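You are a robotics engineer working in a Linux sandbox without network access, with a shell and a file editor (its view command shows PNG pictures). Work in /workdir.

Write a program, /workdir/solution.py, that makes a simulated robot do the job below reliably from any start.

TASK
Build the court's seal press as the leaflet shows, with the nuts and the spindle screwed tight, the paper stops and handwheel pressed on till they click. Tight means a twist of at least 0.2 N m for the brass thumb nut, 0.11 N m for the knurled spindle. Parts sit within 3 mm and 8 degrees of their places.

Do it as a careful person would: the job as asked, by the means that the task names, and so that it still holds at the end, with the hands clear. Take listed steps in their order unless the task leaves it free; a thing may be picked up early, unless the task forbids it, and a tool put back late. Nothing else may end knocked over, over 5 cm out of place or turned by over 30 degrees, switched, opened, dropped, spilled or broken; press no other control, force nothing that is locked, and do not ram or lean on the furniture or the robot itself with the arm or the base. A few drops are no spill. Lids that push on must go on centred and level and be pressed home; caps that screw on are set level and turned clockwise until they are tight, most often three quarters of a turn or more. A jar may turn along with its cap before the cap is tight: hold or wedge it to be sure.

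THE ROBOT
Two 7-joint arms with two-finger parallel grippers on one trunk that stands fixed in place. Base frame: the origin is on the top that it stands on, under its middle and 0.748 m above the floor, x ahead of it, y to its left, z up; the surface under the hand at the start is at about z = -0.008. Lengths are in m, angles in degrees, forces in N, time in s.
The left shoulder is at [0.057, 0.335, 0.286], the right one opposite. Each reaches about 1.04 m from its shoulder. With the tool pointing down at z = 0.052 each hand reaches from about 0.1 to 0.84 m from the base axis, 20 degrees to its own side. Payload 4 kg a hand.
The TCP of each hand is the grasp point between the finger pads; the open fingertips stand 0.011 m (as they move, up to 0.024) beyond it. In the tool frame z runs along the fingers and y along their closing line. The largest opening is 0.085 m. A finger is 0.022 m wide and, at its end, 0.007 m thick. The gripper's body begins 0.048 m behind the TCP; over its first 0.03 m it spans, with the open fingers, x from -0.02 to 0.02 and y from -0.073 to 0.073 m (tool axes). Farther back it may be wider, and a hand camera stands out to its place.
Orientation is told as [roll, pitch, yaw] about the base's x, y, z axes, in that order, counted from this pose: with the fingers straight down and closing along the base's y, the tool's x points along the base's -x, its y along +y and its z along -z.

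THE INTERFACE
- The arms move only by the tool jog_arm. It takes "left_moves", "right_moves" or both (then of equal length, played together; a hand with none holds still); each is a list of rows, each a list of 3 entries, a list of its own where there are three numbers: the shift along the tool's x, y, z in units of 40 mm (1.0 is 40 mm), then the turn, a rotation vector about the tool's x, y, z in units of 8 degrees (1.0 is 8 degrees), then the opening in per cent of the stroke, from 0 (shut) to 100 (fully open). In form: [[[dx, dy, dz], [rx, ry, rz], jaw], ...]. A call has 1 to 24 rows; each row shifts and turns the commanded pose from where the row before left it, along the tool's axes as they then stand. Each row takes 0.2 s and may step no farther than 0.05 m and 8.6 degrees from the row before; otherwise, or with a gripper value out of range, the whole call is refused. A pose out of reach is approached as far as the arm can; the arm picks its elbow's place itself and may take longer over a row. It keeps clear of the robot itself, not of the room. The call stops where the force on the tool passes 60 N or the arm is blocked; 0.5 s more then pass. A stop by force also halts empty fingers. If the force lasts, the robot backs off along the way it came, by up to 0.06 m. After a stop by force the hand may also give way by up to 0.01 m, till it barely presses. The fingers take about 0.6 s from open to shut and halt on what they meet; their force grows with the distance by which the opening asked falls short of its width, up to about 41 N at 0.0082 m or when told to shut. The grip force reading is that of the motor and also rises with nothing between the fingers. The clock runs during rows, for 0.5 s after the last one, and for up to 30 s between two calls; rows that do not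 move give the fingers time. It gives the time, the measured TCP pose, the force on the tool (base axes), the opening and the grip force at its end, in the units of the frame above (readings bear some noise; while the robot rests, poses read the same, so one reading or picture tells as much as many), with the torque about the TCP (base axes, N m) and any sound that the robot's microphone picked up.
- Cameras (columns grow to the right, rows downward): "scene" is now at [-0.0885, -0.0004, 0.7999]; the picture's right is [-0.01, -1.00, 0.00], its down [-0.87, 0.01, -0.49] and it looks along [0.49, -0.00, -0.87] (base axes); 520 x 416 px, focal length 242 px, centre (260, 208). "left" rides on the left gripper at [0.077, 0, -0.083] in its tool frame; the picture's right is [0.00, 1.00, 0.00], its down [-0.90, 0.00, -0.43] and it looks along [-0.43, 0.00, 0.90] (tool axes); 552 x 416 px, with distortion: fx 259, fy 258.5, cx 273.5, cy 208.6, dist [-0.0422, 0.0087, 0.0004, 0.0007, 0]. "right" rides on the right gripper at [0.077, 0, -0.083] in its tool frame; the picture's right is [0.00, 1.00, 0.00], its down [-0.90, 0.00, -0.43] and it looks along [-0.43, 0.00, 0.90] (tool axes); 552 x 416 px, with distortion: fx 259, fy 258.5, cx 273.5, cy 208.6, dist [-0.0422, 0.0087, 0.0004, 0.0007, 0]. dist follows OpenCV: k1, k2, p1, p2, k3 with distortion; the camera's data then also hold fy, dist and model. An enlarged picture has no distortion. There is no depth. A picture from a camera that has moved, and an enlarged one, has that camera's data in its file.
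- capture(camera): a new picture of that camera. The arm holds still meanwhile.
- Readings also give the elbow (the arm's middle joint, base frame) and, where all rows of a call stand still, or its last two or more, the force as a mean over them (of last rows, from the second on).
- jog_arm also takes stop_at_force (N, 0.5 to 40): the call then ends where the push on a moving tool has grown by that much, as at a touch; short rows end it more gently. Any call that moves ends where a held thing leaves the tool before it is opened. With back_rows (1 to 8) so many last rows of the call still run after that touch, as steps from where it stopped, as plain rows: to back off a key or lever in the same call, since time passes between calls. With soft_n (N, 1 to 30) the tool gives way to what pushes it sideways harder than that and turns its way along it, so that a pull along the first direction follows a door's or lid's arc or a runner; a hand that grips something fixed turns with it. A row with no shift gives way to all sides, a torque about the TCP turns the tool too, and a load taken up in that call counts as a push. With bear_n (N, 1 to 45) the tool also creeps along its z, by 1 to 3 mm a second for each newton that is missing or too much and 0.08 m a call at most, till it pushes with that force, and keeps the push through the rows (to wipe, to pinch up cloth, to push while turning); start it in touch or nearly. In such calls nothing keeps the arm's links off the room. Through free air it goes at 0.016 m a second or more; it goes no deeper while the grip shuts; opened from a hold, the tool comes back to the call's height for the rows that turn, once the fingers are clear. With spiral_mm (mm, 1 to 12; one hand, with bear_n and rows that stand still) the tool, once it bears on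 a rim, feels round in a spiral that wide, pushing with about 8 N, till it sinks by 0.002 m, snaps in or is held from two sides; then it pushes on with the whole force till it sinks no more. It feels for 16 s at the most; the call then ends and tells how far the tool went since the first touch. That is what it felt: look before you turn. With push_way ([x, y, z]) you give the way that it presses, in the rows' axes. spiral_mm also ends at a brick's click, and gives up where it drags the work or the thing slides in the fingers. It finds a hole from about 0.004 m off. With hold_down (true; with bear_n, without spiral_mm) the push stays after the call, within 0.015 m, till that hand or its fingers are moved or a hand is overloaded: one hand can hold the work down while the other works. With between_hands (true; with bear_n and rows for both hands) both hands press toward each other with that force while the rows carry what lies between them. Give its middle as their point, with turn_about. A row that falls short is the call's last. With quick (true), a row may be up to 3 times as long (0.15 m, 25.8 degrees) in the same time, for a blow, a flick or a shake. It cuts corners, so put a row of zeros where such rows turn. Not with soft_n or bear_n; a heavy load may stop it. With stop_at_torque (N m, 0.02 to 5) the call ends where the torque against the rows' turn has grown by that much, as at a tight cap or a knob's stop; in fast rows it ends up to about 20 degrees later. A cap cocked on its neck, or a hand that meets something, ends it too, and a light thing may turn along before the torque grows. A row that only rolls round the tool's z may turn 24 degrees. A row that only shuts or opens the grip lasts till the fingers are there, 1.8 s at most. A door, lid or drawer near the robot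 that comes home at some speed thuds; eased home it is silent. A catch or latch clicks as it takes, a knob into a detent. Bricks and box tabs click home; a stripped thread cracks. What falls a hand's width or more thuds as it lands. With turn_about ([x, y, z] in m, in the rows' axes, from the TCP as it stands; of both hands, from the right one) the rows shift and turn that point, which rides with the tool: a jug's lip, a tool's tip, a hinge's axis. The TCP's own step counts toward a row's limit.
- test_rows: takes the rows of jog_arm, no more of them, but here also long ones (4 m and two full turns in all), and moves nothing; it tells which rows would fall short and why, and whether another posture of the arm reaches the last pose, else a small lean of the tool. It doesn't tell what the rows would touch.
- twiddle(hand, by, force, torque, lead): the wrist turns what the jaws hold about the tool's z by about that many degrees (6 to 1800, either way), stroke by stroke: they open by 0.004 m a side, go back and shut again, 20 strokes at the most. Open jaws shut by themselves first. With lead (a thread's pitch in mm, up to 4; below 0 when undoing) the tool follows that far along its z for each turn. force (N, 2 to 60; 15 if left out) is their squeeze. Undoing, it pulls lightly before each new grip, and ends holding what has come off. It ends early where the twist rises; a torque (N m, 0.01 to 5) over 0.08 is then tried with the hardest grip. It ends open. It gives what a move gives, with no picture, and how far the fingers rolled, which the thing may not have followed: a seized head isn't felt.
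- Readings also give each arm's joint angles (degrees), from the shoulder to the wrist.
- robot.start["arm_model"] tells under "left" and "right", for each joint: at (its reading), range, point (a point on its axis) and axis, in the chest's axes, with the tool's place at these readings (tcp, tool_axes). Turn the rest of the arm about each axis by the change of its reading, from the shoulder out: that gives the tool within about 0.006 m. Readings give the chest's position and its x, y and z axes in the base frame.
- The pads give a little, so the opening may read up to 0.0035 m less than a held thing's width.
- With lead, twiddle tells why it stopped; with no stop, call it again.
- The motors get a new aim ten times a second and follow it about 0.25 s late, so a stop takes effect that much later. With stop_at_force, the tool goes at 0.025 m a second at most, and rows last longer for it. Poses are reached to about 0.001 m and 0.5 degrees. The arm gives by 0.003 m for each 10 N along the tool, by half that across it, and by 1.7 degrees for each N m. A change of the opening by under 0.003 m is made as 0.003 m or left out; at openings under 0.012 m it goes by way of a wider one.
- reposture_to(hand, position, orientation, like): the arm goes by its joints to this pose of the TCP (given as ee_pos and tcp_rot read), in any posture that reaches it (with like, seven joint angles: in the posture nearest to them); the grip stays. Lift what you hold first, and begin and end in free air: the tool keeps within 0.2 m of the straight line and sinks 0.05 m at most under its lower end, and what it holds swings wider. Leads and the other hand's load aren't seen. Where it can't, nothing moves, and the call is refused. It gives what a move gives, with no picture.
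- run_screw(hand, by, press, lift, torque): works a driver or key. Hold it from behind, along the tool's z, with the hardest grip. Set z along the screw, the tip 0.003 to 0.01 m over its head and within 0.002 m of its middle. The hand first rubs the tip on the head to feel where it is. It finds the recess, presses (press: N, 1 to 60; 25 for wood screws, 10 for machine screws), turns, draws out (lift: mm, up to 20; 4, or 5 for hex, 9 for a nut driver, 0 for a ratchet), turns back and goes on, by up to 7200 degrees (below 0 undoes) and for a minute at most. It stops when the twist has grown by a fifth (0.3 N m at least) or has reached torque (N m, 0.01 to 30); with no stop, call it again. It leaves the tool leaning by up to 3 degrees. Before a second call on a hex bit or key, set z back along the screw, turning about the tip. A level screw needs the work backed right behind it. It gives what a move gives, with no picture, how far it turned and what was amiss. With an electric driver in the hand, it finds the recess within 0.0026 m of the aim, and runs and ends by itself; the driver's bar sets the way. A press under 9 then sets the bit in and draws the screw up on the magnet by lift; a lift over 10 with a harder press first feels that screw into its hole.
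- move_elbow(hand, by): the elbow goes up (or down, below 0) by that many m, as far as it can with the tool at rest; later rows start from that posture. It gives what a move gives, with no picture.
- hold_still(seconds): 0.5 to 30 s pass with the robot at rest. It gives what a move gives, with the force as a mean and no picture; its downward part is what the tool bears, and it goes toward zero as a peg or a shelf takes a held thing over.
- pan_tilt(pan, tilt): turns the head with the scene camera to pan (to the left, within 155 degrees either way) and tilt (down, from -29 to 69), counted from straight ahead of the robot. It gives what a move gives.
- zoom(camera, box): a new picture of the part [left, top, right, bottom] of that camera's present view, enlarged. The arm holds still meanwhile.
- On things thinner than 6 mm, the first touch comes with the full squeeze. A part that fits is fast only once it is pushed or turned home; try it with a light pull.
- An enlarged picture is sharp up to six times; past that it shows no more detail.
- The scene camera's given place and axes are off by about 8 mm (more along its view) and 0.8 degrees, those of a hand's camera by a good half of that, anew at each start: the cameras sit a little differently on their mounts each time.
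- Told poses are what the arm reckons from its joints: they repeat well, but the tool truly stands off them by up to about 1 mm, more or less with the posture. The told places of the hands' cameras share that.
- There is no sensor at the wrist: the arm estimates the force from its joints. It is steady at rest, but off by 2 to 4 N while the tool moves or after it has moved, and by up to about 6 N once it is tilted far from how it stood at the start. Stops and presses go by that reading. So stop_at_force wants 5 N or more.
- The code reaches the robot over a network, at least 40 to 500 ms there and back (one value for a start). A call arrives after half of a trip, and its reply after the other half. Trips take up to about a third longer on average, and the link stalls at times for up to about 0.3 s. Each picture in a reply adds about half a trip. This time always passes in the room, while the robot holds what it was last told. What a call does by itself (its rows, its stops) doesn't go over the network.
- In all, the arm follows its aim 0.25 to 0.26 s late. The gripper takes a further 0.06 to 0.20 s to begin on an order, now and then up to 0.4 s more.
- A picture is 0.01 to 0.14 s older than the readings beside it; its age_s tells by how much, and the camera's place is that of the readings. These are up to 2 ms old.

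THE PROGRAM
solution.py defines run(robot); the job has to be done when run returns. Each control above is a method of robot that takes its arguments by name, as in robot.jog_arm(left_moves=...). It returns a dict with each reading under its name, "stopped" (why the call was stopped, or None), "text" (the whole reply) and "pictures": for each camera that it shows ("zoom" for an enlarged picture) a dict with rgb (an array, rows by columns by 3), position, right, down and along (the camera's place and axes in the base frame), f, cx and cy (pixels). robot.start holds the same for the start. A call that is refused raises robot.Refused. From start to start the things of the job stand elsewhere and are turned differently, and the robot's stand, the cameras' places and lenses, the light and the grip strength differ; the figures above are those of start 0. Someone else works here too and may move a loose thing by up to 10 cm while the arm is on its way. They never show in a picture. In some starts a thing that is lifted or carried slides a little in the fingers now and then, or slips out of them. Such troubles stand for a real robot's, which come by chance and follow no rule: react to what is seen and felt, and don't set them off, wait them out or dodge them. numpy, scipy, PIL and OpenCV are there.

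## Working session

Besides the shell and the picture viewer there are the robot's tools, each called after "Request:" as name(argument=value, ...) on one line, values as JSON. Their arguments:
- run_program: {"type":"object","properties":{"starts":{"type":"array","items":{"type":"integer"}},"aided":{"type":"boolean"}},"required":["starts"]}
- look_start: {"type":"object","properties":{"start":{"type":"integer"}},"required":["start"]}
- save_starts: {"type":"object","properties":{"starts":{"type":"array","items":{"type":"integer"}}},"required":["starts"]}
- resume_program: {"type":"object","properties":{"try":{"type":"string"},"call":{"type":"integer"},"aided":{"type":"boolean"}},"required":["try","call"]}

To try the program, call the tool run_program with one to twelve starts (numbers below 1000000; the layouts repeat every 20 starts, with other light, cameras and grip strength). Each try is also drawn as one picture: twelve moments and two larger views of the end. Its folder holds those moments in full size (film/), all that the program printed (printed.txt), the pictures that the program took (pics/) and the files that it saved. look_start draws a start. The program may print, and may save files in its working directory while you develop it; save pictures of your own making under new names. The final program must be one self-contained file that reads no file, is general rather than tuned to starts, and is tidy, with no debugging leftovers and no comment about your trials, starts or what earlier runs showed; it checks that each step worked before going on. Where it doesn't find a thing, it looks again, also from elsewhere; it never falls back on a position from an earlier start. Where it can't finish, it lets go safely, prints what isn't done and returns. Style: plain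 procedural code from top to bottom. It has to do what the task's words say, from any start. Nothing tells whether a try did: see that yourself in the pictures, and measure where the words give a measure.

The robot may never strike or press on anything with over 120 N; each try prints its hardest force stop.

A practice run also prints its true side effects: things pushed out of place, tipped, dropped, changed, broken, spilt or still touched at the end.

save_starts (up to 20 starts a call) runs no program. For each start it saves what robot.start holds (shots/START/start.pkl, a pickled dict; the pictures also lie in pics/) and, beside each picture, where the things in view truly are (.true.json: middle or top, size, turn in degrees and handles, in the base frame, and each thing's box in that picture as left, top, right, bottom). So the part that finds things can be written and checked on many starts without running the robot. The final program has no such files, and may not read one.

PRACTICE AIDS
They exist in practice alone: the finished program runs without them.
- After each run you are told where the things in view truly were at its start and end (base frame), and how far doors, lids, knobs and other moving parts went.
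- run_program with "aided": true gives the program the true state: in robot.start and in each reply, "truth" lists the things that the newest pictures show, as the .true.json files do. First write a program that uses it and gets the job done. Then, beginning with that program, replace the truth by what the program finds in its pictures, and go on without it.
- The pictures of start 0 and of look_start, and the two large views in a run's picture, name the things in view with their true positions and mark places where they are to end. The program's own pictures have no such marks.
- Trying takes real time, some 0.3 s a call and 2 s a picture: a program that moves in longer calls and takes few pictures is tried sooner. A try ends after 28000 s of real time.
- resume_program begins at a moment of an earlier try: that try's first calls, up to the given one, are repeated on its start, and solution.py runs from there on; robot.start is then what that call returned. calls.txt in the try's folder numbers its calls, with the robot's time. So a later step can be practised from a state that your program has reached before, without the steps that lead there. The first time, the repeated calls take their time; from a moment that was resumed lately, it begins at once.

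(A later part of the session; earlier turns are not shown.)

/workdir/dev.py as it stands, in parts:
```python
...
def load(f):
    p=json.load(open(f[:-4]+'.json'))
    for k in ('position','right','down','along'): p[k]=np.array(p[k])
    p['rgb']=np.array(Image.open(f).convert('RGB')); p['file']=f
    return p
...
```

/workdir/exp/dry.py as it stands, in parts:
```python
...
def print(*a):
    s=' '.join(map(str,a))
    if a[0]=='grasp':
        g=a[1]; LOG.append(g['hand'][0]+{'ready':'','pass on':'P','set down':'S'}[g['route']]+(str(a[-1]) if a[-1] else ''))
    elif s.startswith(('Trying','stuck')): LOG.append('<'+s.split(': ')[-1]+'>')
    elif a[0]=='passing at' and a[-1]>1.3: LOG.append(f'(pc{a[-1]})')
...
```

```bash
cd /workdir && cat src/j_building.py; cat mk.sh exp/none.py; cat exp/dry.py
```

```text
# ---------------------------------------------------------------- building the press

# The leaflet's order: each part, its place in the press, and its height where it first meets its seat.
STEPS = [("paper stop", (-HOLE_X, HOLE_Y, 25), 35), ("paper stop", (HOLE_X, HOLE_Y, 25), 35),
         ("counter die", (0, 0, 22), 26.4), ("seal die", (0, 0, 32.5), 32.5),
         ("black pillar", (-ROD_X, 0, 34), ROD_TOP + 18), ("black pillar", (ROD_X, 0, 34), ROD_TOP + 18),
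         ("guide bar", (0, 0, 56), ROD_TOP + 4),
         ("brass pillar", (-ROD_X, 0, 72), ROD_TOP + 12), ("brass pillar", (ROD_X, 0, 72), ROD_TOP + 12),
         ("bridge", (0, 0, 90.8), ROD_TOP + 6),
         ("thumb nut", (-ROD_X, 0, 103.5), ROD_TOP + 7), ("thumb nut", (ROD_X, 0, 103.5), ROD_TOP + 7),
         ("spindle", (0, 0, 107), 130), ("handwheel", (0, 0, 120), 130)]

# How far over its place a part rests before it is pressed or screwed home.
PROUD = {"paper stop": 2, "handwheel": 2, "thumb nut": 8, "spindle": 10.5}
PUSH_FITS = ("paper stop", "handwheel")
# Each thread's pitch, and the twist in N m that it is tightened with.
THREADS = {"thumb nut": (1.25, 0.3), "spindle": (1.75, 0.17)}


def measure_press(hand, screens):
    """Measures the press anew from where the hand is, since the arm's own error changes with its posture."""
    view = hand_view(hand, carry(state["press"], Z * 45), 95, [(state["built"], state["press"]), *screens])
    pose, support, _ = fit(PLATE + RODS, state["press"], [view], [2, 2, 1, 0, 0, 1], 2)
    print("press", hand, round(support, 2), difference(pose, state["press"]))  #DBG
    sketch([view], [(PLATE + RODS, pose)], f"press {support:.2f}")  #DBG
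    if support < 0.3:
        raise Failed("the press is not where it was")
    state["press"] = pose


def tool_for(part, x, y, z):
    """The tool's pose that holds the part upright at a place of the press."""
    now = state[part["hand"]]["aim"] @ part["hold"]
    axes = spin(unit(np.cross(now[:3, 2], Z)) * lean(now)) @ now[:3, :3]
    if part["name"] in BARS:
        axes = spin(Z * wrapped(2 * (heading(state["press"][:3, 0]) - heading(axes[:, 0]))) / 2) @ axes
    return frame(carry(state["press"], (x, y, z)), axes) @ inverse(part["hold"])


def height_of(pose):
    return pose[2, 3] - state["press"][2, 3]


def line_up(part, place, entry):
    """Carries the part to just over its place, and measures the press and the part there."""
    hand, shape, (x, y, z) = part["hand"], SHAPES[part["name"]], place
    turns = (0, 180) if part["name"] in BARS else range(0, 360, 15)
    part["wide"] = part["width"] + 8
    tool = cheapest(poses_for(hand, part, state["press"] @ shift(x, y, z), turns))
    if tool is None:
        raise Failed(f"there is no room to fit the {part['name']}")
    approach(hand, shift(z=entry - z + 35) @ tool, shift(z=entry - z + 14) @ tool, part)
    measure_press(hand, [(shape, measured(hand) @ part["hold"])])
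    measure_hold(part, furniture())
    go(hand, tool_for(part, x, y, entry + 3), step=5)


def lower(part, place):
    """Lowers the part until it rests on its seat, feeling round for the way in where it catches."""
    name, hand, (x, y, z) = part["name"], part["hand"], place
    rest = z + PROUD.get(name, 0)
    goal = tool_for(part, x, y, rest + (1 if name in PUSH_FITS else -2.5))
    for _ in range(3):
        go(hand, goal, step=3, free=False, stop_at_force=9)
        left = height_of(measured(hand) @ part["hold"]) - rest
        print("slid", round(left, 2), force(hand), state["clicked"])  #DBG
        if left < (3.5 if name in PROUD else 2) or name == "seal die" or not gripped(part):
            go(hand, shift(z=(measured(hand) - state[hand]["aim"])[2, 3]) @ state[hand]["aim"], free=False)
            return
        order("jog_arm", **{hand + "_moves": resting_rows(hand, 10)}, bear_n=12, spiral_mm=3)
        forget_aim(hand)
        goal = shift(z=(goal - measured(hand))[2, 3]) @ measured(hand)
    raise Failed(f"the {name} does not go down")


def twist(hand, name):
    """Turns a threaded part clockwise and leaves the fingers open round it. Tells whether it came up tight."""
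    pitch, torque = THREADS[name]
    reply = order("twiddle", hand=hand, by=760, force=20, torque=torque, lead=pitch)
    state[hand]["jaw"] = min(100 * max(opening(hand), 2 * handle(name)["half"][1] + 10) / STROKE, 100)
    wind_back(hand)
    print("twist", reply.get("fingers rolled"), reply["stopped"])  #DBG
    return "torque asked for" in (reply["stopped"] or "")


def put_on(part, place, entry):
    """Sets a held part on its seat and lets go."""
    line_up(part, place, entry)
    state["clicked"] = False
    lower(part, place)
    let_go(part)


def on_seat(hand, name, place):
    """The pose in which the hand's camera sees the part on its seat, be it home or still proud."""
    press, shape = state["press"], SHAPES[name]
    screens = [(RODS, press), (PLATE + state["built"], shift(z=-1) @ press)]
    view = hand_view(hand, carry(press, place), extent(shape) + 12, screens)
    fits = [fit(shape, press @ shift(*place) @ shift(z=rise), [view], [1, 1, 2, 2, 2, 1], 2)
            for rise in np.arange(0, PROUD.get(name, 0) + 1, 2.6)]
    pose, support, _ = max(fits, key=lambda result: result[1])
    error = difference(pose, press @ shift(*place))
    print("seat", name, round(support, 2), round(merit(name, pose, [view], support), 2), error, truth_error(name, pose))  #DBG
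    sketch([view], [(shape, pose)], f"seat {support:.2f}")  #DBG
    if support < 0.33 or length(error[:2]) > 2.5 or length(error[3:]) > 6 or error[2] > PROUD.get(name, 0) + 3:
        raise Failed(f"the {name} is not on its seat")
    return pose


def reach_over(hand, name, pose, depth, width):
    """Brings the upright hand down along a seated part's axis, until its fingertips are depth below the part's top."""
    top = max(map(top_of, SHAPES[name])) if depth < 0 else top_of(handle(name))
    point = carry(pose, Z * top) + Z * (tip_reach(width) - depth)
    things, now = obstacles(hand), heading(state[hand]["aim"][:3, 0])
    for swing in sorted(range(-180, 180, 15), key=abs):
        tool = frame(point, downward(now + swing))
        if reachable(hand, tool) and room(shift(z=-3) @ tool, state[hand]["jaw"] * STROKE / 100, things) > 0:
            return tool
    raise Failed(f"there is no room for the hand at the {name}")


def press_home(hand, name, place):
    """Pushes on a seated part with the shut fingertips, harder each time, until it clicks.

    A part that has clicked while it was still held may have been drawn out again, so it gets all the pushes.
    """
    pose = on_seat(hand, name, place)
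    clicked_before, state["clicked"] = state["clicked"], False
    set_jaws(hand, 0)
    tool = reach_over(hand, name, pose, -3, 0)
    approach(hand, shift(z=40) @ tool, tool)
    for push, step in ((20, 1.5), (32, 1.5), (40, 1.5), (40, 3.5)):
        if not state["clicked"]:
            go(hand, tool, free=False)
            go(hand, shift(z=-35) @ tool, step=step, free=False, stop_at_force=push)
            print("pushed", push, (measured(hand) - tool)[:3, 3], force(hand), state["clicked"])  #DBG
    state["clicked"] |= clicked_before
    withdraw(hand)
    set_jaws(hand, STROKE)
    if height_of(on_seat(hand, name, place)) > place[2] + 2.5 or not state["clicked"]:
        raise Failed(f"the {name} does not click home")


def screw_home(hand, name, place):
    """Turns a started part until it is tight on its seat, following it down by eye."""
    pose = on_seat(hand, name, place)
    width = 2 * handle(name)["half"][1]
    state[hand]["jaw"] = 100 * (width + 12) / STROKE
    tool = reach_over(hand, name, pose, 9, width)
    approach(hand, shift(z=35) @ tool, tool)
    for _ in range(6):
        tight = twist(hand, name)
        state[hand]["way out"] = shift(z=40) @ measured(hand)
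        pose = on_seat(hand, name, place)
        if tight and height_of(pose) < place[2] + 2.6:
            withdraw(hand)
            return
        go(hand, reach_over(hand, name, pose, 9, width), step=3)
    raise Failed(f"the {name} does not come tight on its seat")


def found_on_seat(name, place):
    """Looks whether a part that has gone astray is on its seat after all. Gives the hand that sees it there."""
    point = carry(state["press"], place)
    hand = min(HANDS, key=lambda hand: length(point - shoulder(hand)))
    park(OTHER[hand])
    state[hand]["jaw"] = 100.0
    travel(hand, plan_viewpoint(hand, point + Z * 15))
    try:
        on_seat(hand, name, place)
    except Failed:
        return None
    return hand


def build_in(name, place, entry):
    """Fits one part; after a mishap, goes on from wherever the part then is."""
    part = None
    for mishaps in range(14):
        vary_plans(mishaps)
        try:
            recover()
            hand = found_on_seat(name, place) if part and part["pose"] is None else None
            if hand is None:
                part = None
                part = fetch(name, carry(state["press"], place))
                hand = part["hand"]
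                put_on(part, place, entry)
            finish = screw_home if name in THREADS else press_home if name in PUSH_FITS else on_seat
            finish(hand, name, place)
            state["parts"] = [other for other in state["parts"] if other is not part]
            state["built"] += [solid | {"middle": solid["middle"] + place} for solid in SHAPES[name]]
            return
        except (Failed, state["robot"].Refused) as trouble:
            print(f"Trying the {name} again: {trouble}.")
    raise Failed(f"the {name} could not be fitted")


def stand_clear():
    """Puts down what the hands still hold and takes them away from the work, as far as that is possible."""
    for action in (recover, lambda: park("left"), lambda: park("right")):
        try:
            action()
        except (Failed, state["robot"].Refused) as trouble:
            print(f"While standing clear: {trouble}.")


def run(robot):
    to_do = list(STEPS)
    try:
        if RESUME: restore(robot, *RESUME); to_do = to_do[-len(state["parts"]):]  #DBG
        else:  #DBG
            get_ready(robot)  #UNINDENT
        while to_do:
            checkpoint(to_do[0][0])  #DBG
            build_in(*to_do[0])
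            to_do.pop(0)
    except (Failed, robot.Refused) as trouble:
        print(f"Giving up: {trouble}.")
    except Exception: print(traceback.format_exc())  #DBG
    if "leaflet" in state:
        stand_clear()
    print("Not fitted: " + ", ".join(name for name, _, _ in to_do) + "." if to_do else "The seal press is built.")


#!/bin/bash
# mk.sh exp/eN.py [checkpoint.pkl]
cat src/*.py exp/harness.py $1 > solution.py
if [ -n "$2" ]; then n=$(basename $2 .pkl | sed 's/^c0*//'); echo "RESUME=('$(base64 -w0 $2)',$n)" >> solution.py; else echo "RESUME=None" >> solution.py; fi
python -m pyflakes solution.py 2>/dev/null | head; python -c "import ast;ast.parse(open('solution.py').read())"

"""kinematic dry run of the whole planning"""
import os,sys; os.environ['OPENBLAS_NUM_THREADS']='1'
from dev import *
import time,builtins,types
source(globals()); G=globals(); LOG=[]
def fake(h,pose):
    state['reading'].update({h+'_ee_pos':pose[:3,3]/1000,h+'_tcp_rot':Rotation.from_matrix(pose[:3,:3]@TOOL_ZERO).as_euler('xyz',degrees=True),h+'_elbow':highest_elbow(h,wrist(pose))/1000,h+'_joint angles':PARKED_JOINTS}); state[h]['aim']=pose
def opening(h): return max([state[h]['jaw']*STROKE/100]+[p['width'] for p in state['parts'] if p['hand']==h])
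def go(h,*poses,**k): fake(h,poses[-1])
def order(*a,**k): pass
def unwind(h): fake(h,parking(h))
def look_over():
    for h in HANDS: park(h)
def hand_view(h,*a): return {'pose':measured(h)@state[h]['mount'],'tool':measured(h)}
def sightings_at(*a): return []
def fit(shape,pose,*a,**k): return pose,1,None
def merit(*a): return 1
def pattern_shows(pose,view): return 0
def held_pose(part,tool,*a): return tool@part['hold']
def sketch(*a): pass
def truth_error(*a): return ''
def lower(part,place): go(part['hand'],tool_for(part,*place))
def twist(*a): return True
def force(h): state['clicked']=True; return 0
def print(*a):
    s=' '.join(map(str,a))
    if a[0]=='grasp':
        g=a[1]; LOG.append(g['hand'][0]+{'ready':'','pass on':'P','set down':'S'}[g['route']]+(str(a[-1]) if a[-1] else ''))
    elif s.startswith(('Trying','stuck')): LOG.append('<'+s.split(': ')[-1]+'>')
    elif a[0]=='passing at' and a[-1]>1.3: LOG.append(f'(pc{a[-1]})')
def one(a):
    s,seed=a
    state.clear(); state.update(pickle.load(open(f'/workdir/st/state{s}.pkl','rb'))); state['reading']={}; state.update(dice=np.random.default_rng(0),clicked=False,mirages=[],robot=types.SimpleNamespace(Refused=KeyboardInterrupt)); state['leaflet']=state['press']@shift({12:-21.5,18:-14}.get(s,0))@LEAFLET_PLACE
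    for h in HANDS: fake(h,parking(h)); state[h]['way out']=None
    rng=np.random.default_rng(seed*100+s); line=f'{s:2d} '; T=0
    for p in state['parts']: p.update(hand=None,tries=0)
    for step in STEPS:
        LOG.clear(); t=time.time(); name=step[0]; tag=''
        if seed:   # throw the part somewhere
            for p in [p for p in state['parts'] if p['name']==name]:
                while True:
                    pose=state['press']@shift(*rng.uniform((-400,-170),(400,130)))@frame(axes=leaning(rng.uniform(0,360),rng.choice(RESTING_TILTS[name])))
                    pose=settled(name,grounded(name,shift(z=20)@pose,pose[:3,3]+Z*900))
                    if clearance(carry(pose,skin(SHAPES[name],3)),furniture()+other_parts(p)).min()>-0.3: break
                p['pose']=pose; tag+=f"{pose[:2,3].round().astype(int)}{lean(pose):.0f}"
        try: build_in(*step)
        except Failed as e:
            LOG.append('GIVEUP'); state['parts'].remove([p for p in state['parts'] if p['name']==name][0]) if False else None
            k=[i for i,p in enumerate(state['parts']) if p['name']==name][0]; state['parts'].pop(k)
        t=time.time()-t; T+=t; txt=','.join(dict.fromkeys(LOG) if len(LOG)>8 else LOG)
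        if not seed: line+=txt+(f'[{t:.0f}s]' if t>12 else '')+' '
        elif '<' in txt or t>25: line+=f'\n    {name}{tag} {txt[:260]} {t:.0f}s'
    return line+f' T={T:.0f}'
if __name__=='__main__':
    from multiprocessing import Pool
    with Pool(2) as p:
        for l in p.imap(one,[(s,int(sys.argv[1])) for s in list(map(int,sys.argv[2:])) or range(20)]): builtins.print(l,flush=True)
```

```bash
cd /workdir && cat src/c_edges.py src/d_search.py
```

```text
# ---------------------------------------------------------------- edges of a shape in a picture

def circle(middle, radius, spacing):
    """Points, outward directions and tangents round a level circle."""
    angles = np.linspace(0, 2 * np.pi, max(12, int(2 * np.pi * radius / spacing)), endpoint=False)
    outward = np.c_[np.cos(angles), np.sin(angles), 0 * angles]
    return middle + radius * outward, outward, np.c_[-outward[:, 1], outward[:, 0], 0 * angles]


def line(start, end, spacing):
    """Points and tangents along a straight edge."""
    count = max(1, int(length(end - start) / spacing))
    shares = (np.arange(count)[:, None] + 0.5) / count
    return start + shares * (end - start), np.tile(unit(end - start), (count, 1))


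def solid_edges(solid, eye, spacing):
    """Yields points, tangents and weights of the edges that face the eye; outlines weigh most."""
    middle, half = solid["middle"], solid["half"]

    def weights(points, normal, other_normal):
        facing = [np.sum((eye - points) * n, axis=1) > 0 for n in (normal, other_normal)]
        return (facing[0] ^ facing[1]) + 0.5 * (facing[0] & facing[1])

    if solid["round"]:
        ends = []
        for way, bevel in zip((-Z, Z), solid["bevels"]):
            ends.append(middle + way * (half[2] - bevel))
            points, outward, tangents = circle(ends[-1], half[0], spacing)
            yield points, tangents, weights(points, outward, outward + way if bevel else way)
            if bevel:
                points, outward, tangents = circle(middle + way * half[2], half[0] - bevel, spacing)
                yield points, tangents, weights(points, outward + way, way)
        towards = (eye - middle) * (1, 1, 0)
        if length(towards) > half[0] and length(ends[1] - ends[0]) > spacing / 2:
            near = half[0] / length(towards)
            for across in (np.cross(Z, unit(towards)), np.cross(unit(towards), Z)):
                flank = half[0] * (near * unit(towards) + np.sqrt(1 - near ** 2) * across)
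                points, tangents = line(ends[0] + flank, ends[1] + flank, spacing)
                yield points, tangents, np.ones(len(points))
    else:
        for along, first, second in ((X, Y, Z), (Y, Z, X), (Z, X, Y)):
            for a, b in ((first, second), (first, -second), (-first, second), (-first, -second)):
                points, tangents = line(middle + (a + b - along) * half, middle + (a + b + along) * half, 2 * spacing)
                yield points, tangents, weights(points, a, b)
    for way in (-Z, Z):
        if (eye - middle) @ way > half[2]:
            for x, y, radius in solid["bores"]:
                points, _, tangents = circle(middle + (x, y, 0) + way * half[2], radius, spacing)
                yield points, tangents, np.full(len(points), 0.6 if solid["round"] else 1.0)


def hidden(points, eye, shape, margin=-0.05):
    """Which points the shape hides from the eye, all in the shape's own frame."""
    rays = eye - points
    rays[np.abs(rays) < 1e-9] = 1e-9
    result = np.zeros(len(points), bool)
    for solid in shape:
        local, half = points - solid["middle"], solid["half"] + margin
        low, high = -half, half
        if solid["round"]:
            low, high = low + Z * solid["bevels"][0], high - Z * solid["bevels"][1]
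        first, second = (low - local) / rays, (high - local) / rays
        enter, leave = np.minimum(first, second), np.maximum(first, second)
        if solid["round"]:
            squared = np.sum(rays[:, :2] ** 2, axis=1)
            nearest = -np.sum(rays[:, :2] * local[:, :2], axis=1) / squared
            chord = nearest ** 2 - (np.sum(local[:, :2] ** 2, axis=1) - half[0] ** 2) / squared
            chord = np.sign(chord) * np.sqrt(np.abs(chord))
            enter[:, :2], leave[:, :2] = (nearest - chord)[:, None], (nearest + chord)[:, None]
        result |= np.maximum(enter.max(axis=1), 0) < np.minimum(leave.min(axis=1), 1)
    return result


def screened(points, eye, things, margin=-0.05):
    """Which points any of the things hides from the eye."""
    result = np.zeros(len(points), bool)
    for shape, pose in things:
        result |= hidden(carry(inverse(pose), points), carry(inverse(pose), eye), shape, margin)
    return result


def project(view, points):
    local = carry(inverse(view["pose"]), points)
    return view["centre"] + view["f"] * local[..., :2] / np.maximum(local[..., 2:], 1)


def outline(shape, pose, view, spacing, blockers=()):
    """The visible edge points of a shape: places, pixels, normals in the picture and weights."""
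    eye = carry(inverse(pose), view["pose"][:3, 3])
    edges = [edge for solid in shape for edge in solid_edges(solid, eye, spacing)]
    points, tangents, weights = (np.concatenate(column) for column in zip(*edges))
    keep = weights > 0
    keep[keep] = ~hidden(points[keep], eye, shape)
    points, tangents, weights = carry(pose, points[keep]), tangents[keep] @ pose[:3, :3].T, weights[keep]
    keep = ~screened(points, view["pose"][:3, 3], blockers)
    pixels = project(view, points[keep])
    along = unit(project(view, points[keep] + 0.1 * tangents[keep]) - pixels)
    return points[keep], pixels, along[:, ::-1] * (1, -1), weights[keep]


def make_view(picture, camera_pose, blockers=()):
    """A picture made ready for measuring: its camera, and gradients that favour colour over shade."""
    level = np.log(cv2.GaussianBlur(picture["rgb"].astype(np.float32), (0, 0), 0.8) + 30)
    red, green, blue = cv2.split(level)
    channels = cv2.merge([(red + green + blue) / 3, 2 * (red - green), red + green - 2 * blue])
    return {"pose": camera_pose, "f": picture["f"], "centre": np.array([picture["cx"], picture["cy"]]) - 0.5,
            "rgb": picture["rgb"], "blockers": list(blockers), "size": np.array(picture["rgb"].shape[1::-1]),
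            "dx": cv2.Sobel(channels, -1, 1, 0, scale=1 / 8), "dy": cv2.Sobel(channels, -1, 0, 1, scale=1 / 8)}


def inside(view, pixels):
    return np.all((pixels > 2) & (pixels < view["size"] - 3), axis=-1)


def edge_profiles(view, pixels, normals, reach):
    """How much the picture looks like a sharp edge across each normal, in steps of half a pixel."""
    offsets = np.arange(-2 * reach - 6, 2 * reach + 7) / 2
    spots = (pixels[:, None] + normals[:, None] * offsets[:, None]).astype(np.float32)
    dx, dy = (cv2.remap(view[key], spots, None, cv2.INTER_LINEAR) for key in ("dx", "dy"))
    nx, ny = normals.T[:, :, None, None].astype(np.float32)
    strength = np.maximum(length(dx * nx + dy * ny) - length(dy * nx - dx * ny), 0)
    crest = np.maximum(strength[:, 6:-6] - 0.5 * np.minimum(strength[:, :-12], strength[:, 12:]) - 0.004, 0)
    peak = cv2.dilate(crest, np.ones((1, 9))) + 1e-6
    return offsets[6:-6], (crest / peak) ** 4 * peak / (peak + 0.025)


def fit(shape, pose, views, slack, reach=2.0, prior=None, axes=np.eye(3)):
    """Draws a shape onto the edges within reach. Slack tells how far it may shift along and turn about the axes.

    Gives the pose, the share of the edges that the pictures bear out, and the pose's covariance.
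    """
    prior = pose if prior is None else prior
    freedoms = np.kron(np.eye(2), axes) / np.maximum(slack, 1e-3)
    stiffness = freedoms @ freedoms.T
    spacing = max(0.8, max(solid["half"].max() for solid in shape) / 60)
    finest = min(length(view["pose"][:3, 3] - pose[:3, 3]) / view["f"] for view in views)
    for blur in (*np.geomspace(max(reach, finest), finest, 5), finest):
        sides = []
        for view in views:
            points, pixels, normals, weights = outline(shape, pose, view, spacing, view["blockers"])
            keep = inside(view, pixels)
            if keep.sum() < 8:
                continue
            points, pixels, normals, weights = points[keep], pixels[keep], normals[keep], weights[keep]
            local = carry(inverse(view["pose"]), points)
            grain = local[:, 2:] / view["f"]
            ways = np.c_[normals, -np.sum(normals * local[:, :2], axis=1) / local[:, 2]] @ view["pose"][:3, :3].T
            slopes = np.c_[ways, np.radians(np.cross(points - pose[:3, 3], ways))]
            offsets, profiles = edge_profiles(view, pixels, normals, int(3 * blur / grain.mean()) + 3)
            sides.append((slopes, weights, offsets * grain, profiles, np.maximum(blur, grain)))
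        if not sides:
            return pose, 0.0, np.linalg.inv(stiffness)
        strayed, change = difference(pose, prior), np.zeros(6)
        for _ in range(4):
            normal, pull, borne, total = stiffness.copy(), -stiffness @ strayed, 0, 0
            for slopes, weights, offsets, profiles, width in sides:
                votes = profiles * np.exp(-0.5 * ((offsets - (slopes @ change)[:, None]) / width) ** 2)
                found = np.sum(votes ** 2 * offsets, axis=1) / (np.sum(votes ** 2, axis=1) + 1e-12)
                trust = weights * votes.max(axis=1)
                normal += slopes.T * (trust / (3 * width[:, 0]) ** 2) @ slopes
                pull += slopes.T @ (trust * found / (3 * width[:, 0]) ** 2)
                borne, total = borne + trust.sum(), total + weights.sum()
            change = np.linalg.solve(normal, pull)
        pose = nudged(pose, change)
    return pose, borne / total, np.linalg.inv(normal)


# ---------------------------------------------------------------- searching a picture for a shape

def ramp(values, none, full):
    return np.clip((values - none) / (full - none), 0, 1)


def tones(rgb, reference, haze):
    """Lightness, redness and yellowness against a reference colour; haze mutes what happens in the dark."""
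    level = np.log((rgb.astype(np.float32) + haze) / (reference.astype(np.float32) + haze))
    return level.mean(axis=-1), level[..., 0] - level[..., 1], level[..., 1] - level[..., 2]


def standing_out(view):
    """How much each pixel differs from its surroundings, 0 to 1. A close view has no surroundings to go by."""
    scale = (view["pose"][2, 3] - state["press"][2, 3]) / view["f"] / 3
    if scale * view["size"][1] < 40:
        return 1
    small = cv2.resize(view["rgb"], None, fx=scale, fy=scale, interpolation=cv2.INTER_AREA)
    small = cv2.medianBlur(cv2.copyMakeBorder(small, *[13] * 4, cv2.BORDER_REFLECT), 27)
    differences = []
    for x, y in ((13, 13), (7, 7), (7, 19), (19, 7), (19, 19)):
        light, red, yellow = tones(view["rgb"], cv2.resize(small[y:y - 26, x:x - 26], view["size"]), 80)
        differences.append(np.sqrt(light ** 2 + 12 * red ** 2 + 6 * yellow ** 2))
    return ramp(np.min(differences, axis=0), 0.08, 0.2)


def paint_map(view, paint):
    """How well each pixel suits a paint, 0 to 1, judged against the mat's colour in that camera."""
    if "paints" not in view:
        light, red, yellow = tones(view["rgb"], view["mat"], 6)
        neutral = ramp(red, 0.4, 0.25) * ramp(red, -0.15, -0.05) * ramp(yellow, 0.2, 0.03)
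        paints = {"red": ramp(red, 0.7, 1.1),
                  "green": ramp(red, -0.1, -0.35),
                  "brass": ramp(yellow - 0.5 * red, 0.15, 0.55) * ramp(red, 0.05, 0.2),
                  "black": ramp(light, -0.3, -0.7) * ramp(red, 0.65, 0.4) * ramp(red, -0.3, -0.1) * ramp(yellow, 0.55, 0.25),
                  "steel": neutral * np.maximum(ramp(red - yellow, 0.04, 0.12), ramp(light, -0.2, -0.6)),
                  "white": neutral * ramp(red - yellow, 0.04, 0.12) * ramp(light, -0.5, 0.1)}
        odd = standing_out(view)
        view["paints"] = {name: (match * odd).astype(np.float32) for name, match in paints.items()}
    return view["paints"][paint]


def paint_pattern(shape, pose, view):
    """Weights that average over a shape's painted pixels, less its fringe, and the corner where they begin."""
    hulls = [cv2.convexHull(project(view, carry(pose, skin([solid], 5 if solid["round"] else 200))).round().astype(np.int32))
             for solid in shape]
    fringe = int(3 * view["f"] / length(pose[:3, 3] - view["pose"][:3, 3])) + 1
    every = np.concatenate(hulls)[:, 0]
    corner = np.maximum(every.min(axis=0) - fringe - 2, -view["size"])
    size = np.clip(every.max(axis=0) + fringe + 3 - corner, 1, 3 * view["size"])
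    painted, whole = np.zeros((2, size[1], size[0]), np.float32)
    for solid, hull in zip(shape, hulls):
        cv2.fillConvexPoly(painted, (hull - corner).astype(np.int32), int(solid["paint"] == shape[0]["paint"]))
        cv2.fillConvexPoly(whole, (hull - corner).astype(np.int32), 1)
    ring = cv2.dilate(whole, np.ones((2 * fringe + 1,) * 2)) - whole
    return painted / (painted.sum() + 1) - 0.7 * ring / (ring.sum() + 1), corner


def paint_share(shape, pose, view):
    """How well the shape's paint fills its outline in the picture, and stops there."""
    pattern, corner = paint_pattern(shape, pose, view)
    window = cv2.warpAffine(paint_map(view, shape[0]["paint"]), np.c_[np.eye(2), -corner], pattern.shape[::-1])
    return max(0.0, float(np.sum(window * pattern)))


def plan_view(view, middle, half, grain, paint):
    """A square of the picture, redrawn as if its camera looked straight down, with the edges' directions."""
    eye = view["pose"][:3, 3]
    f, size = (eye[2] - middle[2]) / grain, int(2 * half / grain)
    pose = frame(eye, spin(X * 180))
    centre = size / 2 - (middle - eye)[:2] * (1, -1) / grain
    lens, flat_lens = (np.array([[g, 0, c[0]], [0, g, c[1]], [0, 0, 1]]) for g, c in ((view["f"], view["centre"]), (f, centre)))
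    warp = lens @ view["pose"][:3, :3].T @ pose[:3, :3] @ np.linalg.inv(flat_lens)

    def redrawn(picture, border=cv2.BORDER_CONSTANT):
        return cv2.warpPerspective(picture, warp, (size, size), flags=cv2.INTER_LINEAR | cv2.WARP_INVERSE_MAP, borderMode=border)

    smooth = cv2.GaussianBlur(view["rgb"], (0, 0), max(0.1, 0.35 * grain * view["f"] / length(middle - eye)))
    flat = make_view({"rgb": redrawn(smooth, cv2.BORDER_REPLICATE), "f": f, "cx": centre[0] + 0.5, "cy": centre[1] + 0.5}, pose)
    doubled = np.dstack([np.sum(flat["dx"] ** 2 - flat["dy"] ** 2, axis=2), np.sum(2 * flat["dx"] * flat["dy"], axis=2)])
    strength = np.sqrt(length(doubled)) * redrawn(np.ones(smooth.shape[:2], np.float32))
    crest = np.maximum(strength - 0.7 * cv2.GaussianBlur(strength, (0, 0), 2.5) - 0.003, 0)
    flat["directions"] = cv2.GaussianBlur(unit(doubled) * (crest / (crest + 0.02))[..., None], (0, 0), 0.8)
    if paint:
        flat["paint"] = redrawn(paint_map(view, paint))
    return flat


def rough_matches(shape, attitudes, view, middle, half, grain, paint=None):
    """The best place in a square for each attitude, as (score, pose), best first."""
    flat = plan_view(view, middle, half + 1.7 * extent(shape) + 10 * grain, grain, paint)
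    steps, matches = int(half / grain), []
    for attitude in attitudes:
        pose = shift(*middle[:2]) @ attitude
        _, pixels, normals, weights = outline(shape, pose, flat, 1.5 * grain)
        painted, corner = paint_pattern(shape, pose, flat)
        low, high = corner - steps, corner + painted.shape[::-1] + steps
        if low.min() < 0 or np.any(high > flat["size"]):
            continue
        window = np.s_[low[1]:high[1], low[0]:high[0]]
        pattern = np.zeros((*painted.shape, 2), np.float32)
        spots = (pixels - corner).round().astype(int)
        doubled = np.c_[normals[:, 0] ** 2 - normals[:, 1] ** 2, 2 * normals[:, 0] * normals[:, 1]]
        np.add.at(pattern, (spots[:, 1], spots[:, 0]), doubled * (weights / weights.sum())[:, None])
        scores = np.maximum(cv2.matchTemplate(flat["directions"][window], pattern, cv2.TM_CCORR), 0)
        if paint:
            scores *= 0.15 + np.maximum(cv2.matchTemplate(flat["paint"][window], painted, cv2.TM_CCORR), 0)
        _, score, _, spot = cv2.minMaxLoc(scores)
        scale = (view["pose"][2, 3] - pose[2, 3]) / flat["f"]
        matches.append((score, shift((spot[0] - steps) * scale, (steps - spot[1]) * scale) @ pose))
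    return sorted(matches, key=lambda match: -match[0])
```

```bash
cd /workdir && cat src/g_finding.py; cat exp/harness.py; cat ed.py o.sh f.sh l.sh; diff <(cat bak/src_023/e_motion.py) src/e_motion.py
```

```text
# ---------------------------------------------------------------- finding the loose parts

BARS = ("guide bar", "bridge")
EITHER_WAY_UP = ("black pillar", "brass pillar", "guide bar")
RESTING_TILTS = {"paper stop": (90, 180), "counter die": (0, 90, 180), "seal die": (0, 108), "black pillar": (0, 90),
                 "brass pillar": (0, 90), "thumb nut": (0, 90, 180), "spindle": (90, 73), "handwheel": (0, 90, 180),
                 "guide bar": (0,), "bridge": (0,)}


def off_board(point):
    """How far a point lies beyond the board's edges, along the board's x and y."""
    return (np.abs(carry(inverse(state["press"]), point) - BOARD[0]["middle"]) - BOARD[0]["half"])[:2]


def is_close(view):
    """Whether a view is a hand's. These show enough detail to tell a part however it lies."""
    return "tool" in view


def attitudes_at(name, view, middle, half):
    """The ways that a part may rest in a square: on level ground, or leaning, which from afar is tried at the board's edge."""
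    if name in BARS:
        return [spin(Z * yaw) for yaw in range(0, 180, 3)]
    widest = 180 if name in (*EITHER_WAY_UP, "counter die") else 360
    ways = [leaning(azimuth, tilt) for tilt in RESTING_TILTS[name] if tilt < widest
            for azimuth in range(0, widest if tilt % 180 else 1, 15)]
    across = [heading(state["press"][:3, axis]) + swing for swing in (-25, 0, 25, 155, 180, 205)
              for axis in np.flatnonzero(np.abs(off_board(middle) - 8) < half)]
    return ways + [leaning(azimuth, tilt) for azimuth in (range(0, 360, 24) if is_close(view) else across)
                   for tilt in range(22, widest // 2 - 10, 23)]


def ground(name):
    return [(GROUND + PLATE + state["built"] + (HOLDERS if name in BARS else []), state["press"])]


def grounded(name, pose, eye):
    """The pose moved along the line of sight until the part rests on something and is still in view."""
    points = carry(pose, skin(SHAPES[name], 5))
    ray = (pose[:3, 3] - eye) / (pose[2, 3] - eye[2])
    rises = np.arange(state["press"][2, 3] - BOARD_THICK - points[:, 2].min(), 30)
    gaps = clearance((points + rises[:, None, None] * ray).reshape(-1, 3), ground(name)).reshape(len(rises), -1).min(axis=1)
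    behind = screened(pose[:3, 3] + rises[:, None] * ray, eye, ground(name), -2)
    return shift(*ray * rises[np.argmax(np.minimum(gaps, 0) - 0.15 * rises - 20 * behind)]) @ pose


def settled(name, pose):
    """The pose without the small errors of measuring: at a resting tilt if near one, and touching the ground."""
    if name in BARS and abs(pose[2, 1]) < 0.14:
        pose = pose @ turn(X, -np.degrees(np.arctan(pose[2, 1] / pose[2, 2])))
    tilt = min(RESTING_TILTS[name], key=lambda resting: abs(resting - lean(pose)))
    if abs(tilt - lean(pose)) < (1.5 if name in BARS else 5):
        pose = nudged(pose, np.r_[0, 0, 0, unit(np.cross(Z, pose[:3, 2])) * (tilt - lean(pose))])
    gap = clearance(carry(pose, skin(SHAPES[name], 2)), ground(name)).min()
    return shift(z=-gap) @ pose if abs(gap) < 3 else pose


def merit(name, pose, views, support):
    """How sure it is that the part lies there, from its edges' support and its paint."""
    return support * np.sqrt(0.3 + 0.7 * np.mean([paint_share(SHAPES[name], pose, view) for view in views]))


def best_view(views, point):
    return min(views, key=lambda view: np.abs(2 * project(view, point) / view["size"] - 1).max())


def furniture():
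    press = state["press"]
    return [(HOLDERS, press), (PLATE + RODS + state["built"], press), (LEAFLET, state["leaflet"]), (STANDS, frame())]


def other_parts(part=None):
    return [(SHAPES[other["name"]], other["pose"]) for other in state["parts"] if other is not part and other["pose"] is not None]


def likely_spots(name, views):
    """Spots of a part's paint that no known thing accounts for, the most striking first."""
    level = state["press"][2, 3]
    grid = np.array([(x, y, level + 6) for x in range(0, 700, 5) for y in range(-650, 650, 5)])
    grid = grid[clearance(grid, [(WALLS, state["press"])]) > 10]
    for solid in sorted(PLATE + state["built"], key=top_of):
        over = clearance(grid * (1, 1, 0) + Z * (level + solid["middle"][2]), [([solid], state["press"])]) < 0
        grid[over, 2] = level + top_of(solid) + 6
    decoys = [([solid for solid in shape if solid["paint"] in (None, SHAPES[name][0]["paint"])], pose) for shape, pose in furniture()]
    strength = np.zeros(len(grid))
    for view in views:
        eye, pixels = view["pose"][:3, 3], project(view, grid).astype(int)
        blur = min(SHAPES[name][0]["half"][1], 12) * view["f"] / (eye[2] - level)
        paint = paint_map(view, SHAPES[name][0]["paint"])
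        paint = cv2.blur(paint, (int(1.5 * blur) + 1,) * 2) - 0.7 * cv2.blur(paint, (int(6 * blur) + 1,) * 2)
        seen = np.flatnonzero(inside(view, pixels))
        seen = seen[paint[pixels[seen, 1], pixels[seen, 0]] > 0.1]
        behind = grid[seen] + (grid[seen] - eye) * 16 / (eye[2] - level)
        seen = seen[~screened(behind, eye, (decoys if is_close(view) else furniture()) + other_parts(), 1.5)]
        strength[seen] = np.maximum(strength[seen], paint[pixels[seen, 1], pixels[seen, 0]])
    spots = []
    while strength.max() > 0.1 and len(spots) < 16:
        spots.append(grid[strength.argmax()])
        strength[length(grid - spots[-1]) < (40 if name in BARS else 18)] = 0
    return spots


def plausible(name, pose, view):
    """Whether a part can be seen in a pose and stay in it: as it does on level ground, or propped on something."""
    middle = pose[None, :3, 3]
    if screened(middle, view["pose"][:3, 3], furniture()[1:], 2)[0]:
        return False
    propped = -1 < off_board(middle[0]).max() < 18
    propped |= is_close(view) and clearance(middle, furniture() + other_parts(), 50)[0] < extent(SHAPES[name])
    return propped or min(abs(lean(pose) - tilt) for tilt in RESTING_TILTS[name]) < 5


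def sightings_at(name, view, spot, half):
    """Likely poses of a part near a spot, one for each tilt, as (merit, name, pose)."""
    shape, eye, found = SHAPES[name], view["pose"][:3, 3], {}
    attitudes = [frame(Z * spot, axes) for axes in attitudes_at(name, view, spot, half)]
    matches = rough_matches(shape, attitudes, view, spot, half, 1.5 if name in BARS else 0.8, shape[0]["paint"])
    for score, pose in matches[:40]:
        tilt = round(lean(pose))
        if tilt not in found and score > 0.5 * matches[0][0] and plausible(name, pose := grounded(name, pose, eye), view):
            sway = 3 if tilt % 90 else 0.5
            pose, support, _ = fit(shape, pose, [view], [3, 3, 0.5, sway, sway, 8], 1.5)
            found[tilt] = (merit(name, pose, [view], support) * (0.9 if tilt % 90 else 1), name, grounded(name, pose, eye))
    return list(found.values())


def overlap(name, pose, other_name, other_pose):
    depths = [clearance(carry(a, skin(SHAPES[first], 5)), [(SHAPES[second], b)]).min()
              for first, a, second, b in ((name, pose, other_name, other_pose), (other_name, other_pose, name, pose))]
    return min(depths) < -3 or length(pose[:3, 3] - other_pose[:3, 3]) < 11


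def search(views, least=0.27):
    """Looks in the pictures for all parts whose place is unknown: large ones first, and look-alikes together."""
    state["found"] = []  #DBG
    for names in (("counter die", "bridge", "handwheel"), ("guide bar", "black pillar"),
                  ("seal die", "brass pillar", "thumb nut"), ("paper stop", "spindle")):
        lost = [part for part in state["parts"] if part["pose"] is None and part["name"] in names]
        found = [sighting for name in {part["name"] for part in lost} for spot in likely_spots(name, views)
                 for sighting in sightings_at(name, best_view(views, spot), spot, SHAPES[name][0]["half"].max() + 10)]
        found = [(score * 0.7 ** sum(name == mirage and length(pose[:3, 3] - point) < 15 for mirage, point in state["mirages"]),
                  name, pose) for score, name, pose in found]
        state["found"] += found  #DBG
        for score, name, pose in sorted(found, key=lambda sighting: -sighting[0]):
            wanted = [part for part in lost if part["name"] == name and part["pose"] is None]
            known = [part for part in state["parts"] if part["pose"] is not None]
            if wanted and score > least and not any(overlap(name, pose, part["name"], part["pose"]) for part in known):
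                wanted[0].update(pose=settled(name, pose), merit=score)


import pickle,time,builtins,json,traceback
np.set_printoptions(precision=2,suppress=True,linewidth=220,legacy='1.25')
_out=open('out.txt','w'); _log=open('log.txt','w'); _n=[0]; TRUTH={}
def print(*a):
    s=' '.join(map(str,a))
    _out.write(f"[{_n[0]} {state.get('reading',{}).get('time',0):.0f}s] "+s+'\n'); _out.flush(); _log.write('   # '+s+'\n'); _log.flush()
def slim(v): return {k:x for k,x in v.items() if k not in('dx','dy')}
def _swivel(hand):
    p=measured(hand); along=unit(p[:3,3]-WRIST_TO_TCP*p[:3,2]-shoulder(hand)); up=unit(Z-along[2]*along)
    e=1000*np.array(state['reading'][hand+'_elbow'])-shoulder(hand)
    return np.degrees(np.arctan2(e@np.cross(up,along)*SIDE[hand],e@up))
_order=order
_KNOWN=('time','left_','right_','chest','head pan','left joints','right joints','stops so far')
def order(control,**k):
    _n[0]+=1
    r=_order(control,**k)
    tr=r.get('truth') or []
    TRUTH['last']=tr['things'] if isinstance(tr,dict) else tr
    if control in('zoom','capture'):
        _log.write(f"{_n[0]} {control} {k['camera']}\n"); return r
    hs=[h for h in HANDS if h+'_moves' in k or k.get('hand')==h]
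    opts={a:(len(b) if a.endswith('moves') else b) for a,b in k.items() if a not in('hand','like','position','orientation')}
    s=f"{_n[0]} t={r.get('time')} {control} {opts}"
    if control!='test_rows':
      for h in hs:
        rd=state['reading']
        s+=f" | {h[0]} {measured(h)[:3,3].round(1)} {rd[h+'_tcp_rot']} F{rd[h+'_contact_force']} M{rd[h+'_moment']} o={opening(h):.1f} g={rd[h+'_grasp_force']} sw={_swivel(h):.0f} q={np.round(rd[h+'_joint angles']).astype(int).tolist()} e={(1000*np.array(rd[h+'_elbow'])).round().astype(int).tolist()}"
    extra=[l for l in r['text'].split('\n') if l and not l.startswith(_KNOWN)]
    _log.write(s+(' >> '+' / '.join(extra) if extra else '')+'\n'); _log.flush()
    return r
_NAMES={'white paper stop':'paper stop','red counter die':'counter die','brass seal die':'seal die','long black pillar':'black pillar','steel guide bar':'guide bar','short brass pillar':'brass pillar','green bridge':'bridge','brass thumb nut':'thumb nut','knurled spindle':'spindle','black handwheel':'handwheel'}
_MID={'paper stop':-5,'seal die':18,'spindle':-7,'handwheel':2,'bridge':1.5}
def truth_error(name,pose):
    c=pose[:3,3]+_MID.get(name,0)*pose[:3,2]
    e=[(c-1000*np.array(t['centre']),t) for t in TRUTH.get('last',[]) if _NAMES.get(t['name'])==name]
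    if not e: return ''
    d,t=min(e,key=lambda x:np.linalg.norm(x[0])); return f"TRUE err {d.round(1)} tilt {t.get('tilt')}"
def sketch(views,items,text=''):
    ims=[]
    for view in views:
        im=np.ascontiguousarray(view['rgb']).copy()
        for k,(shape,pose) in enumerate(items):
            _,px,_,w=outline(shape,pose,view,max(0.8,5*length(view['pose'][:3,3]-pose[:3,3])/view['f']),view['blockers'])
            for p in px:
                if abs(p).max()<1e4: cv2.circle(im,(int(round(p[0]*16)),int(round(p[1]*16))),12,[(255,0,255),(0,80,255),(0,255,255)][k%3],-1,cv2.LINE_AA,4)
        cv2.putText(im,f'{_n[0]} {text}',(4,22),0,0.75,(0,0,0),4); cv2.putText(im,f'{_n[0]} {text}',(4,22),0,0.75,(255,255,0),2); ims.append(im)
    for k,im in enumerate(ims): cv2.imwrite(f'k{_n[0]:04d}{"ab"[k%2]}.jpg',im[...,::-1])
    pickle.dump(dict(views=[{k:(cv2.imencode('.png',x)[1] if k=='rgb' else x) for k,x in v.items() if k not in('dx','dy','paints')} for v in views],items=items,text=text,press=state['press'],truth=TRUTH.get('last')),open(f'k{_n[0]:04d}.pkl','wb'))
def checkpoint(tag):
    st={k:v for k,v in state.items() if k not in('robot','reading')}
    st['lenses']={c:{k:(np.zeros(x.shape[:2]+(0,)) if k=='rgb' else x) for k,x in p.items()} for c,p in st['lenses'].items()}
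    pickle.dump(st,open(f'c{_n[0]:04d}.pkl','wb')); print('CHECKPOINT',tag)
def restore(robot,blob,n):
    import base64
    state.clear(); state.update(pickle.loads(base64.b64decode(blob))); state.update(robot=robot,reading=dict(robot.start)); [state.setdefault(*a) for a in (('mirages',[]),('mishaps',0),('dice',np.random.default_rng(0)))]; _n[0]=n; vary_plans(0); [p.setdefault('tries',0) for p in state['parts']]
def sub(p,a,b,n=1):
    import glob
    if '/' not in p: p=glob.glob('/workdir/src/'+p+'_*.py')[0]
    s=open(p).read(); assert s.count(a)==n or (n==0 and a in s),(p,a,s.count(a)); open(p,'w').write(s.replace(a,b))
def between(p,a,b,new):
    import glob
    f=glob.glob('/workdir/src/'+p+'_*.py')[0]; s=open(f).read(); i=s.index(a); j=s.index(b,i); open(f,'w').write(s[:i]+new+s[j:])
#!/bin/bash
grep -v "\] \(left\|right\) \(press\|mount\)\|unwind\|CHECKPOINT lined\|^  File\|^    " $1/out.txt | sed "s/'cost': \([0-9]*\.[0-9][0-9]\)[0-9]*/\1/; s/'[a-z]*': //g; s/  */ /g; s/\(\.[0-9]\)\(99999\|00000\)[0-9]*/\1/g; s/\[ /[/g"
#!/bin/bash
# troubles of runs
for d in "$@"; do echo "== $d"; grep -h "Trying\|Giving\|While\|Error\|Not fitted\|is built\|stuck" $d/out.txt | sed 's/; the commanded.*//; s/Trying the //; s/ again//; s/fell short: stopped in row [0-9]* ([a-z ]*)//; s/  */ /g' | cut -c1-130; done
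#!/bin/bash
# l.sh run from to : condensed log
awk -v a=$2 -v b=$3 '/^[0-9]/{n=$1} n>=a&&n<=b' runs/$1/log.txt | grep -v "^[0-9]* zoom" | sed "s/ M\[[^]]*\]//; s/jog_arm//; s/'[a-z]*_moves': //; s/'//g; s/  */ /g; s/\[ /[/g; s/; the commanded pose.*//; s/the force on the tool changed by as much as was asked/FORCE/; s/stopped in row \([0-9]*\) ([a-z ]*)/row\1/; s/ g=[0-9.]*//; s/, / /g" | grep -v "# short\|# Trying" | cut -c1-${4:-230}
55,56c55,56
< def highest_elbow(hand, pose):
<     span = wrist(pose) - shoulder(hand)
---
> def highest_elbow(hand, wrist_point):
>     span = wrist_point - shoulder(hand)
58c58
<     near = np.clip((UPPER_ARM ** 2 + reach ** 2 - FOREARM ** 2) / (2 * reach), -UPPER_ARM, UPPER_ARM)
---
>     near = np.clip((UPPER_ARM ** 2 + reach ** 2 - FOREARM ** 2) / (2 * reach), 1 - UPPER_ARM, UPPER_ARM - 1)
61a62,68
> def forearm_axes(hand, wrist_point):
>     """For an arm with its elbow up: axes with z along the forearm and x towards the shoulder's side."""
>     span, along = wrist_point - shoulder(hand), unit(wrist_point - highest_elbow(hand, wrist_point))
>     inward = unit((span @ along) * along - span)
>     return np.c_[inward, np.cross(along, inward), along]
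> 
> 
63,67c70,72
<     """For an arm with its elbow up: the shoulder's distance to the wrist, the wrist's bend, its roll and the forearm's twist."""
<     span, forearm = (pose[:3, :3].T @ (wrist(pose) - joint) for joint in (shoulder(hand), highest_elbow(hand, pose)))
<     forearm = unit(forearm)
<     twist = angle_between(unit(Z - forearm[2] * forearm), unit((span @ forearm) * forearm - span))
<     return length(span), angle_between(forearm, Z), heading(forearm), twist
---
>     """For an arm with its elbow up: the forearm's twist, the wrist's bend and its roll."""
>     local = forearm_axes(hand, wrist(pose)).T @ pose[:3, :3]
>     return heading(local[:, 2]), angle_between(local[2], Z), heading(local[2])
70,71c75,78
< def reachable(hand, pose, grace=0):
<     reach, bend, roll, twist = posture(hand, pose)
---
> def leeways(hand, pose):
>     """How far a pose keeps from each limit: those of the arm's joints, the other arm's stand and the side walls."""
>     twist, bend, roll = posture(hand, pose)
>     reach = length(wrist(pose) - shoulder(hand))
73c80,86
<     return min(reach - 256, 712 - reach, bend - 18, 108 - bend, 162 - abs(roll), 125 - twist, apart - 205) > -grace
---
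>     aside = carry(inverse(state["press"]), highest_elbow(hand, wrist(pose)))[0]
>     return np.array([reach - 256, 712 - reach, bend - 18, 108 - bend, 152 - abs(roll), 125 - abs(twist),
>                      apart - 205, 500 - abs(aside)])
> 
> 
> def reachable(hand, pose, grace=0):
>     return leeways(hand, pose).min() > -grace
87a101,112
> 
> 
> def arc_between(hand, start, end):
>     """Poses along a way on which the wrist swings round the shoulder and its joints turn evenly."""
>     ends, poses = [], []
>     for pose in (start, end):
>         span = wrist(pose) - shoulder(hand)
>         ends.append([length(span[:2]), span[2], heading(span), *posture(hand, pose)])
>     for out, up, azimuth, twist, bend, roll in np.linspace(*ends, 9)[1:]:
>         point = shoulder(hand) + spin(Z * azimuth) @ (out, 0, up)
>         poses.append(frame(point, forearm_axes(hand, point) @ leaning(twist, bend)) @ turn(Z, 180 - roll) @ shift(z=WRIST_TO_TCP))
>     return poses
```

```bash
cd /workdir && cat exp/drift.py; python exp/drift.py 023 2>&1 | tail -40; python - <<'E'
import pickle
s=pickle.load(open('shots/0/start.pkl','rb'))
for j in s['arm_model']['left'].items(): print(j)
E
```

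```text
from dev import *
import re,sys
source(globals()); R=[]
for f in sorted(glob.glob(f'runs/{sys.argv[1]}*/log.txt')):
    last={}
    for l in open(f):
        m=re.match(r'(\d+) t=\S+ (\w+) .*?\| (l|r) \[([^\]]*)\] \[([^\]]*)\].* sw=(\S+) q=\[([^\]]*)\] e=\[([^\]]*)\]',l)
        if not m: continue
        h={'l':'left','r':'right'}[m.group(3)]; p=np.array(m.group(4).split(),float); r=np.array(m.group(5).split(','),float); q=np.array(m.group(7).split(','),int); sw=float(m.group(6))
        T=frame(p,Rotation.from_euler('xyz',r,degrees=True).as_matrix()@TOOL_ZERO)
        if h in last and m.group(2)=='jog_arm':
            d=difference(T,last[h][0])
            if length(d)>40:
                w=np.array([posture(h,x) for x in [last[h][0]]+way_between(h,last[h][0],T,30)])
                R.append((abs(sw),abs(sw-last[h][1]),length(d[3:]),180-min(lean(T),lean(last[h][0])),w[:,1].min(),abs(w[:,2]).max(),w[:,0].min(),q[5]))
                if abs(sw)>45 and abs(last[h][1])<45 or q[5]<0: print(f[9:-8],m.group(1),h[0],last[h][0][:3,3].round(),p.round(),'sw',last[h][1],sw,np.round(R[-1][2:]),q)
        last[h]=(T,sw)
R=np.array(R); print(len(R))
for nm,k in (('all',R[:,0]>=0),('tilt<30,bend>45,roll<130',(R[:,3]<30)&(R[:,4]>45)&(R[:,5]<130)),('tilt>30',R[:,3]>30),('bend<45',R[:,4]<45),('roll>130',R[:,5]>130)):
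    print(nm,k.sum(),np.percentile(R[k,0],[50,90,99,100]),np.percentile(R[k,1],[50,90,99,100]))
start41 325 r [ 224. -312.  104.] [380. 180. 189.] sw 2.0 49.0 [116.  60.  46. 138.  -2.  19.] [ -2  60 -60 102 -30  19 102]
start43 101 r [264. 275. 114.] [310. 236.  89.] sw 27.0 66.0 [ 49.  45.  36. 124.   4.  33.] [ 13  75 -71  89  43  33  43]
start49 224 l [255. 288. 123.] [ 380. -180.  191.] sw 1.0 49.0 [116.  60.  54. 137. -85.  19.] [ -1  59 -59 101 -29  19 101]
start49 516 r [ 381. -192.  320.] [ 380. -181.  321.] sw 29.0 165.0 [ 79.  82.  33. 173.  11.  81.] [ 137 -123   19  129   66   81  176]
2212
all 2212 [  7.    18.    35.89 165.  ] [  5.    16.    44.89 136.  ]
tilt<30,bend>45,roll<130 586 [ 6.   20.   33.15 40.  ] [ 7.   15.   22.15 35.  ]
tilt>30 406 [  6.    22.    65.15 165.  ] [  4.   15.   38.9 136. ]
bend<45 1325 [  7.  17.  32. 165.] [  3.    14.    44.76 136.  ]
roll>130 184 [ 10.  33.  49. 165.] [ 22.5  45.7  53.  136. ]
('at', [-28.01, 33.54, -66.35, 87.48, 30.98, 79.26, 139.39])
('range', [[-175.0, 175.0], [-126.0, 126.0], [-175.0, 175.0], [2.0, 145.0], [-175.0, 175.0], [-117.0, 117.0], [-175.0, 175.0]])
('point', [[0.06, 0.33, -0.1283], [0.0575, 0.3347, 0.0], [0.1571, 0.395, 0.1754], [0.2567, 0.445, 0.3539], [0.4091, 0.3072, 0.3186], [0.488, 0.2393, 0.299], [0.488, 0.2389, 0.1316]])
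('axis', [[0.0, 0.0, -1.0], [-0.4696, 0.8829, 0.0], [0.4879, 0.2595, 0.8335], [0.4856, 0.7128, -0.5062], [0.7461, -0.6396, -0.1849], [0.6508, 0.7593, -0.0004], [0.0009, -0.0012, -1.0]])
('slides', [False, False, False, False, False, False, False])
('tcp', [0.4882, 0.2388, -0.0105])
('tool_axes', [[-1.0, -0.0001, -0.0009], [-0.0001, 1.0, -0.0012], [0.0009, -0.0012, -1.0]])
```

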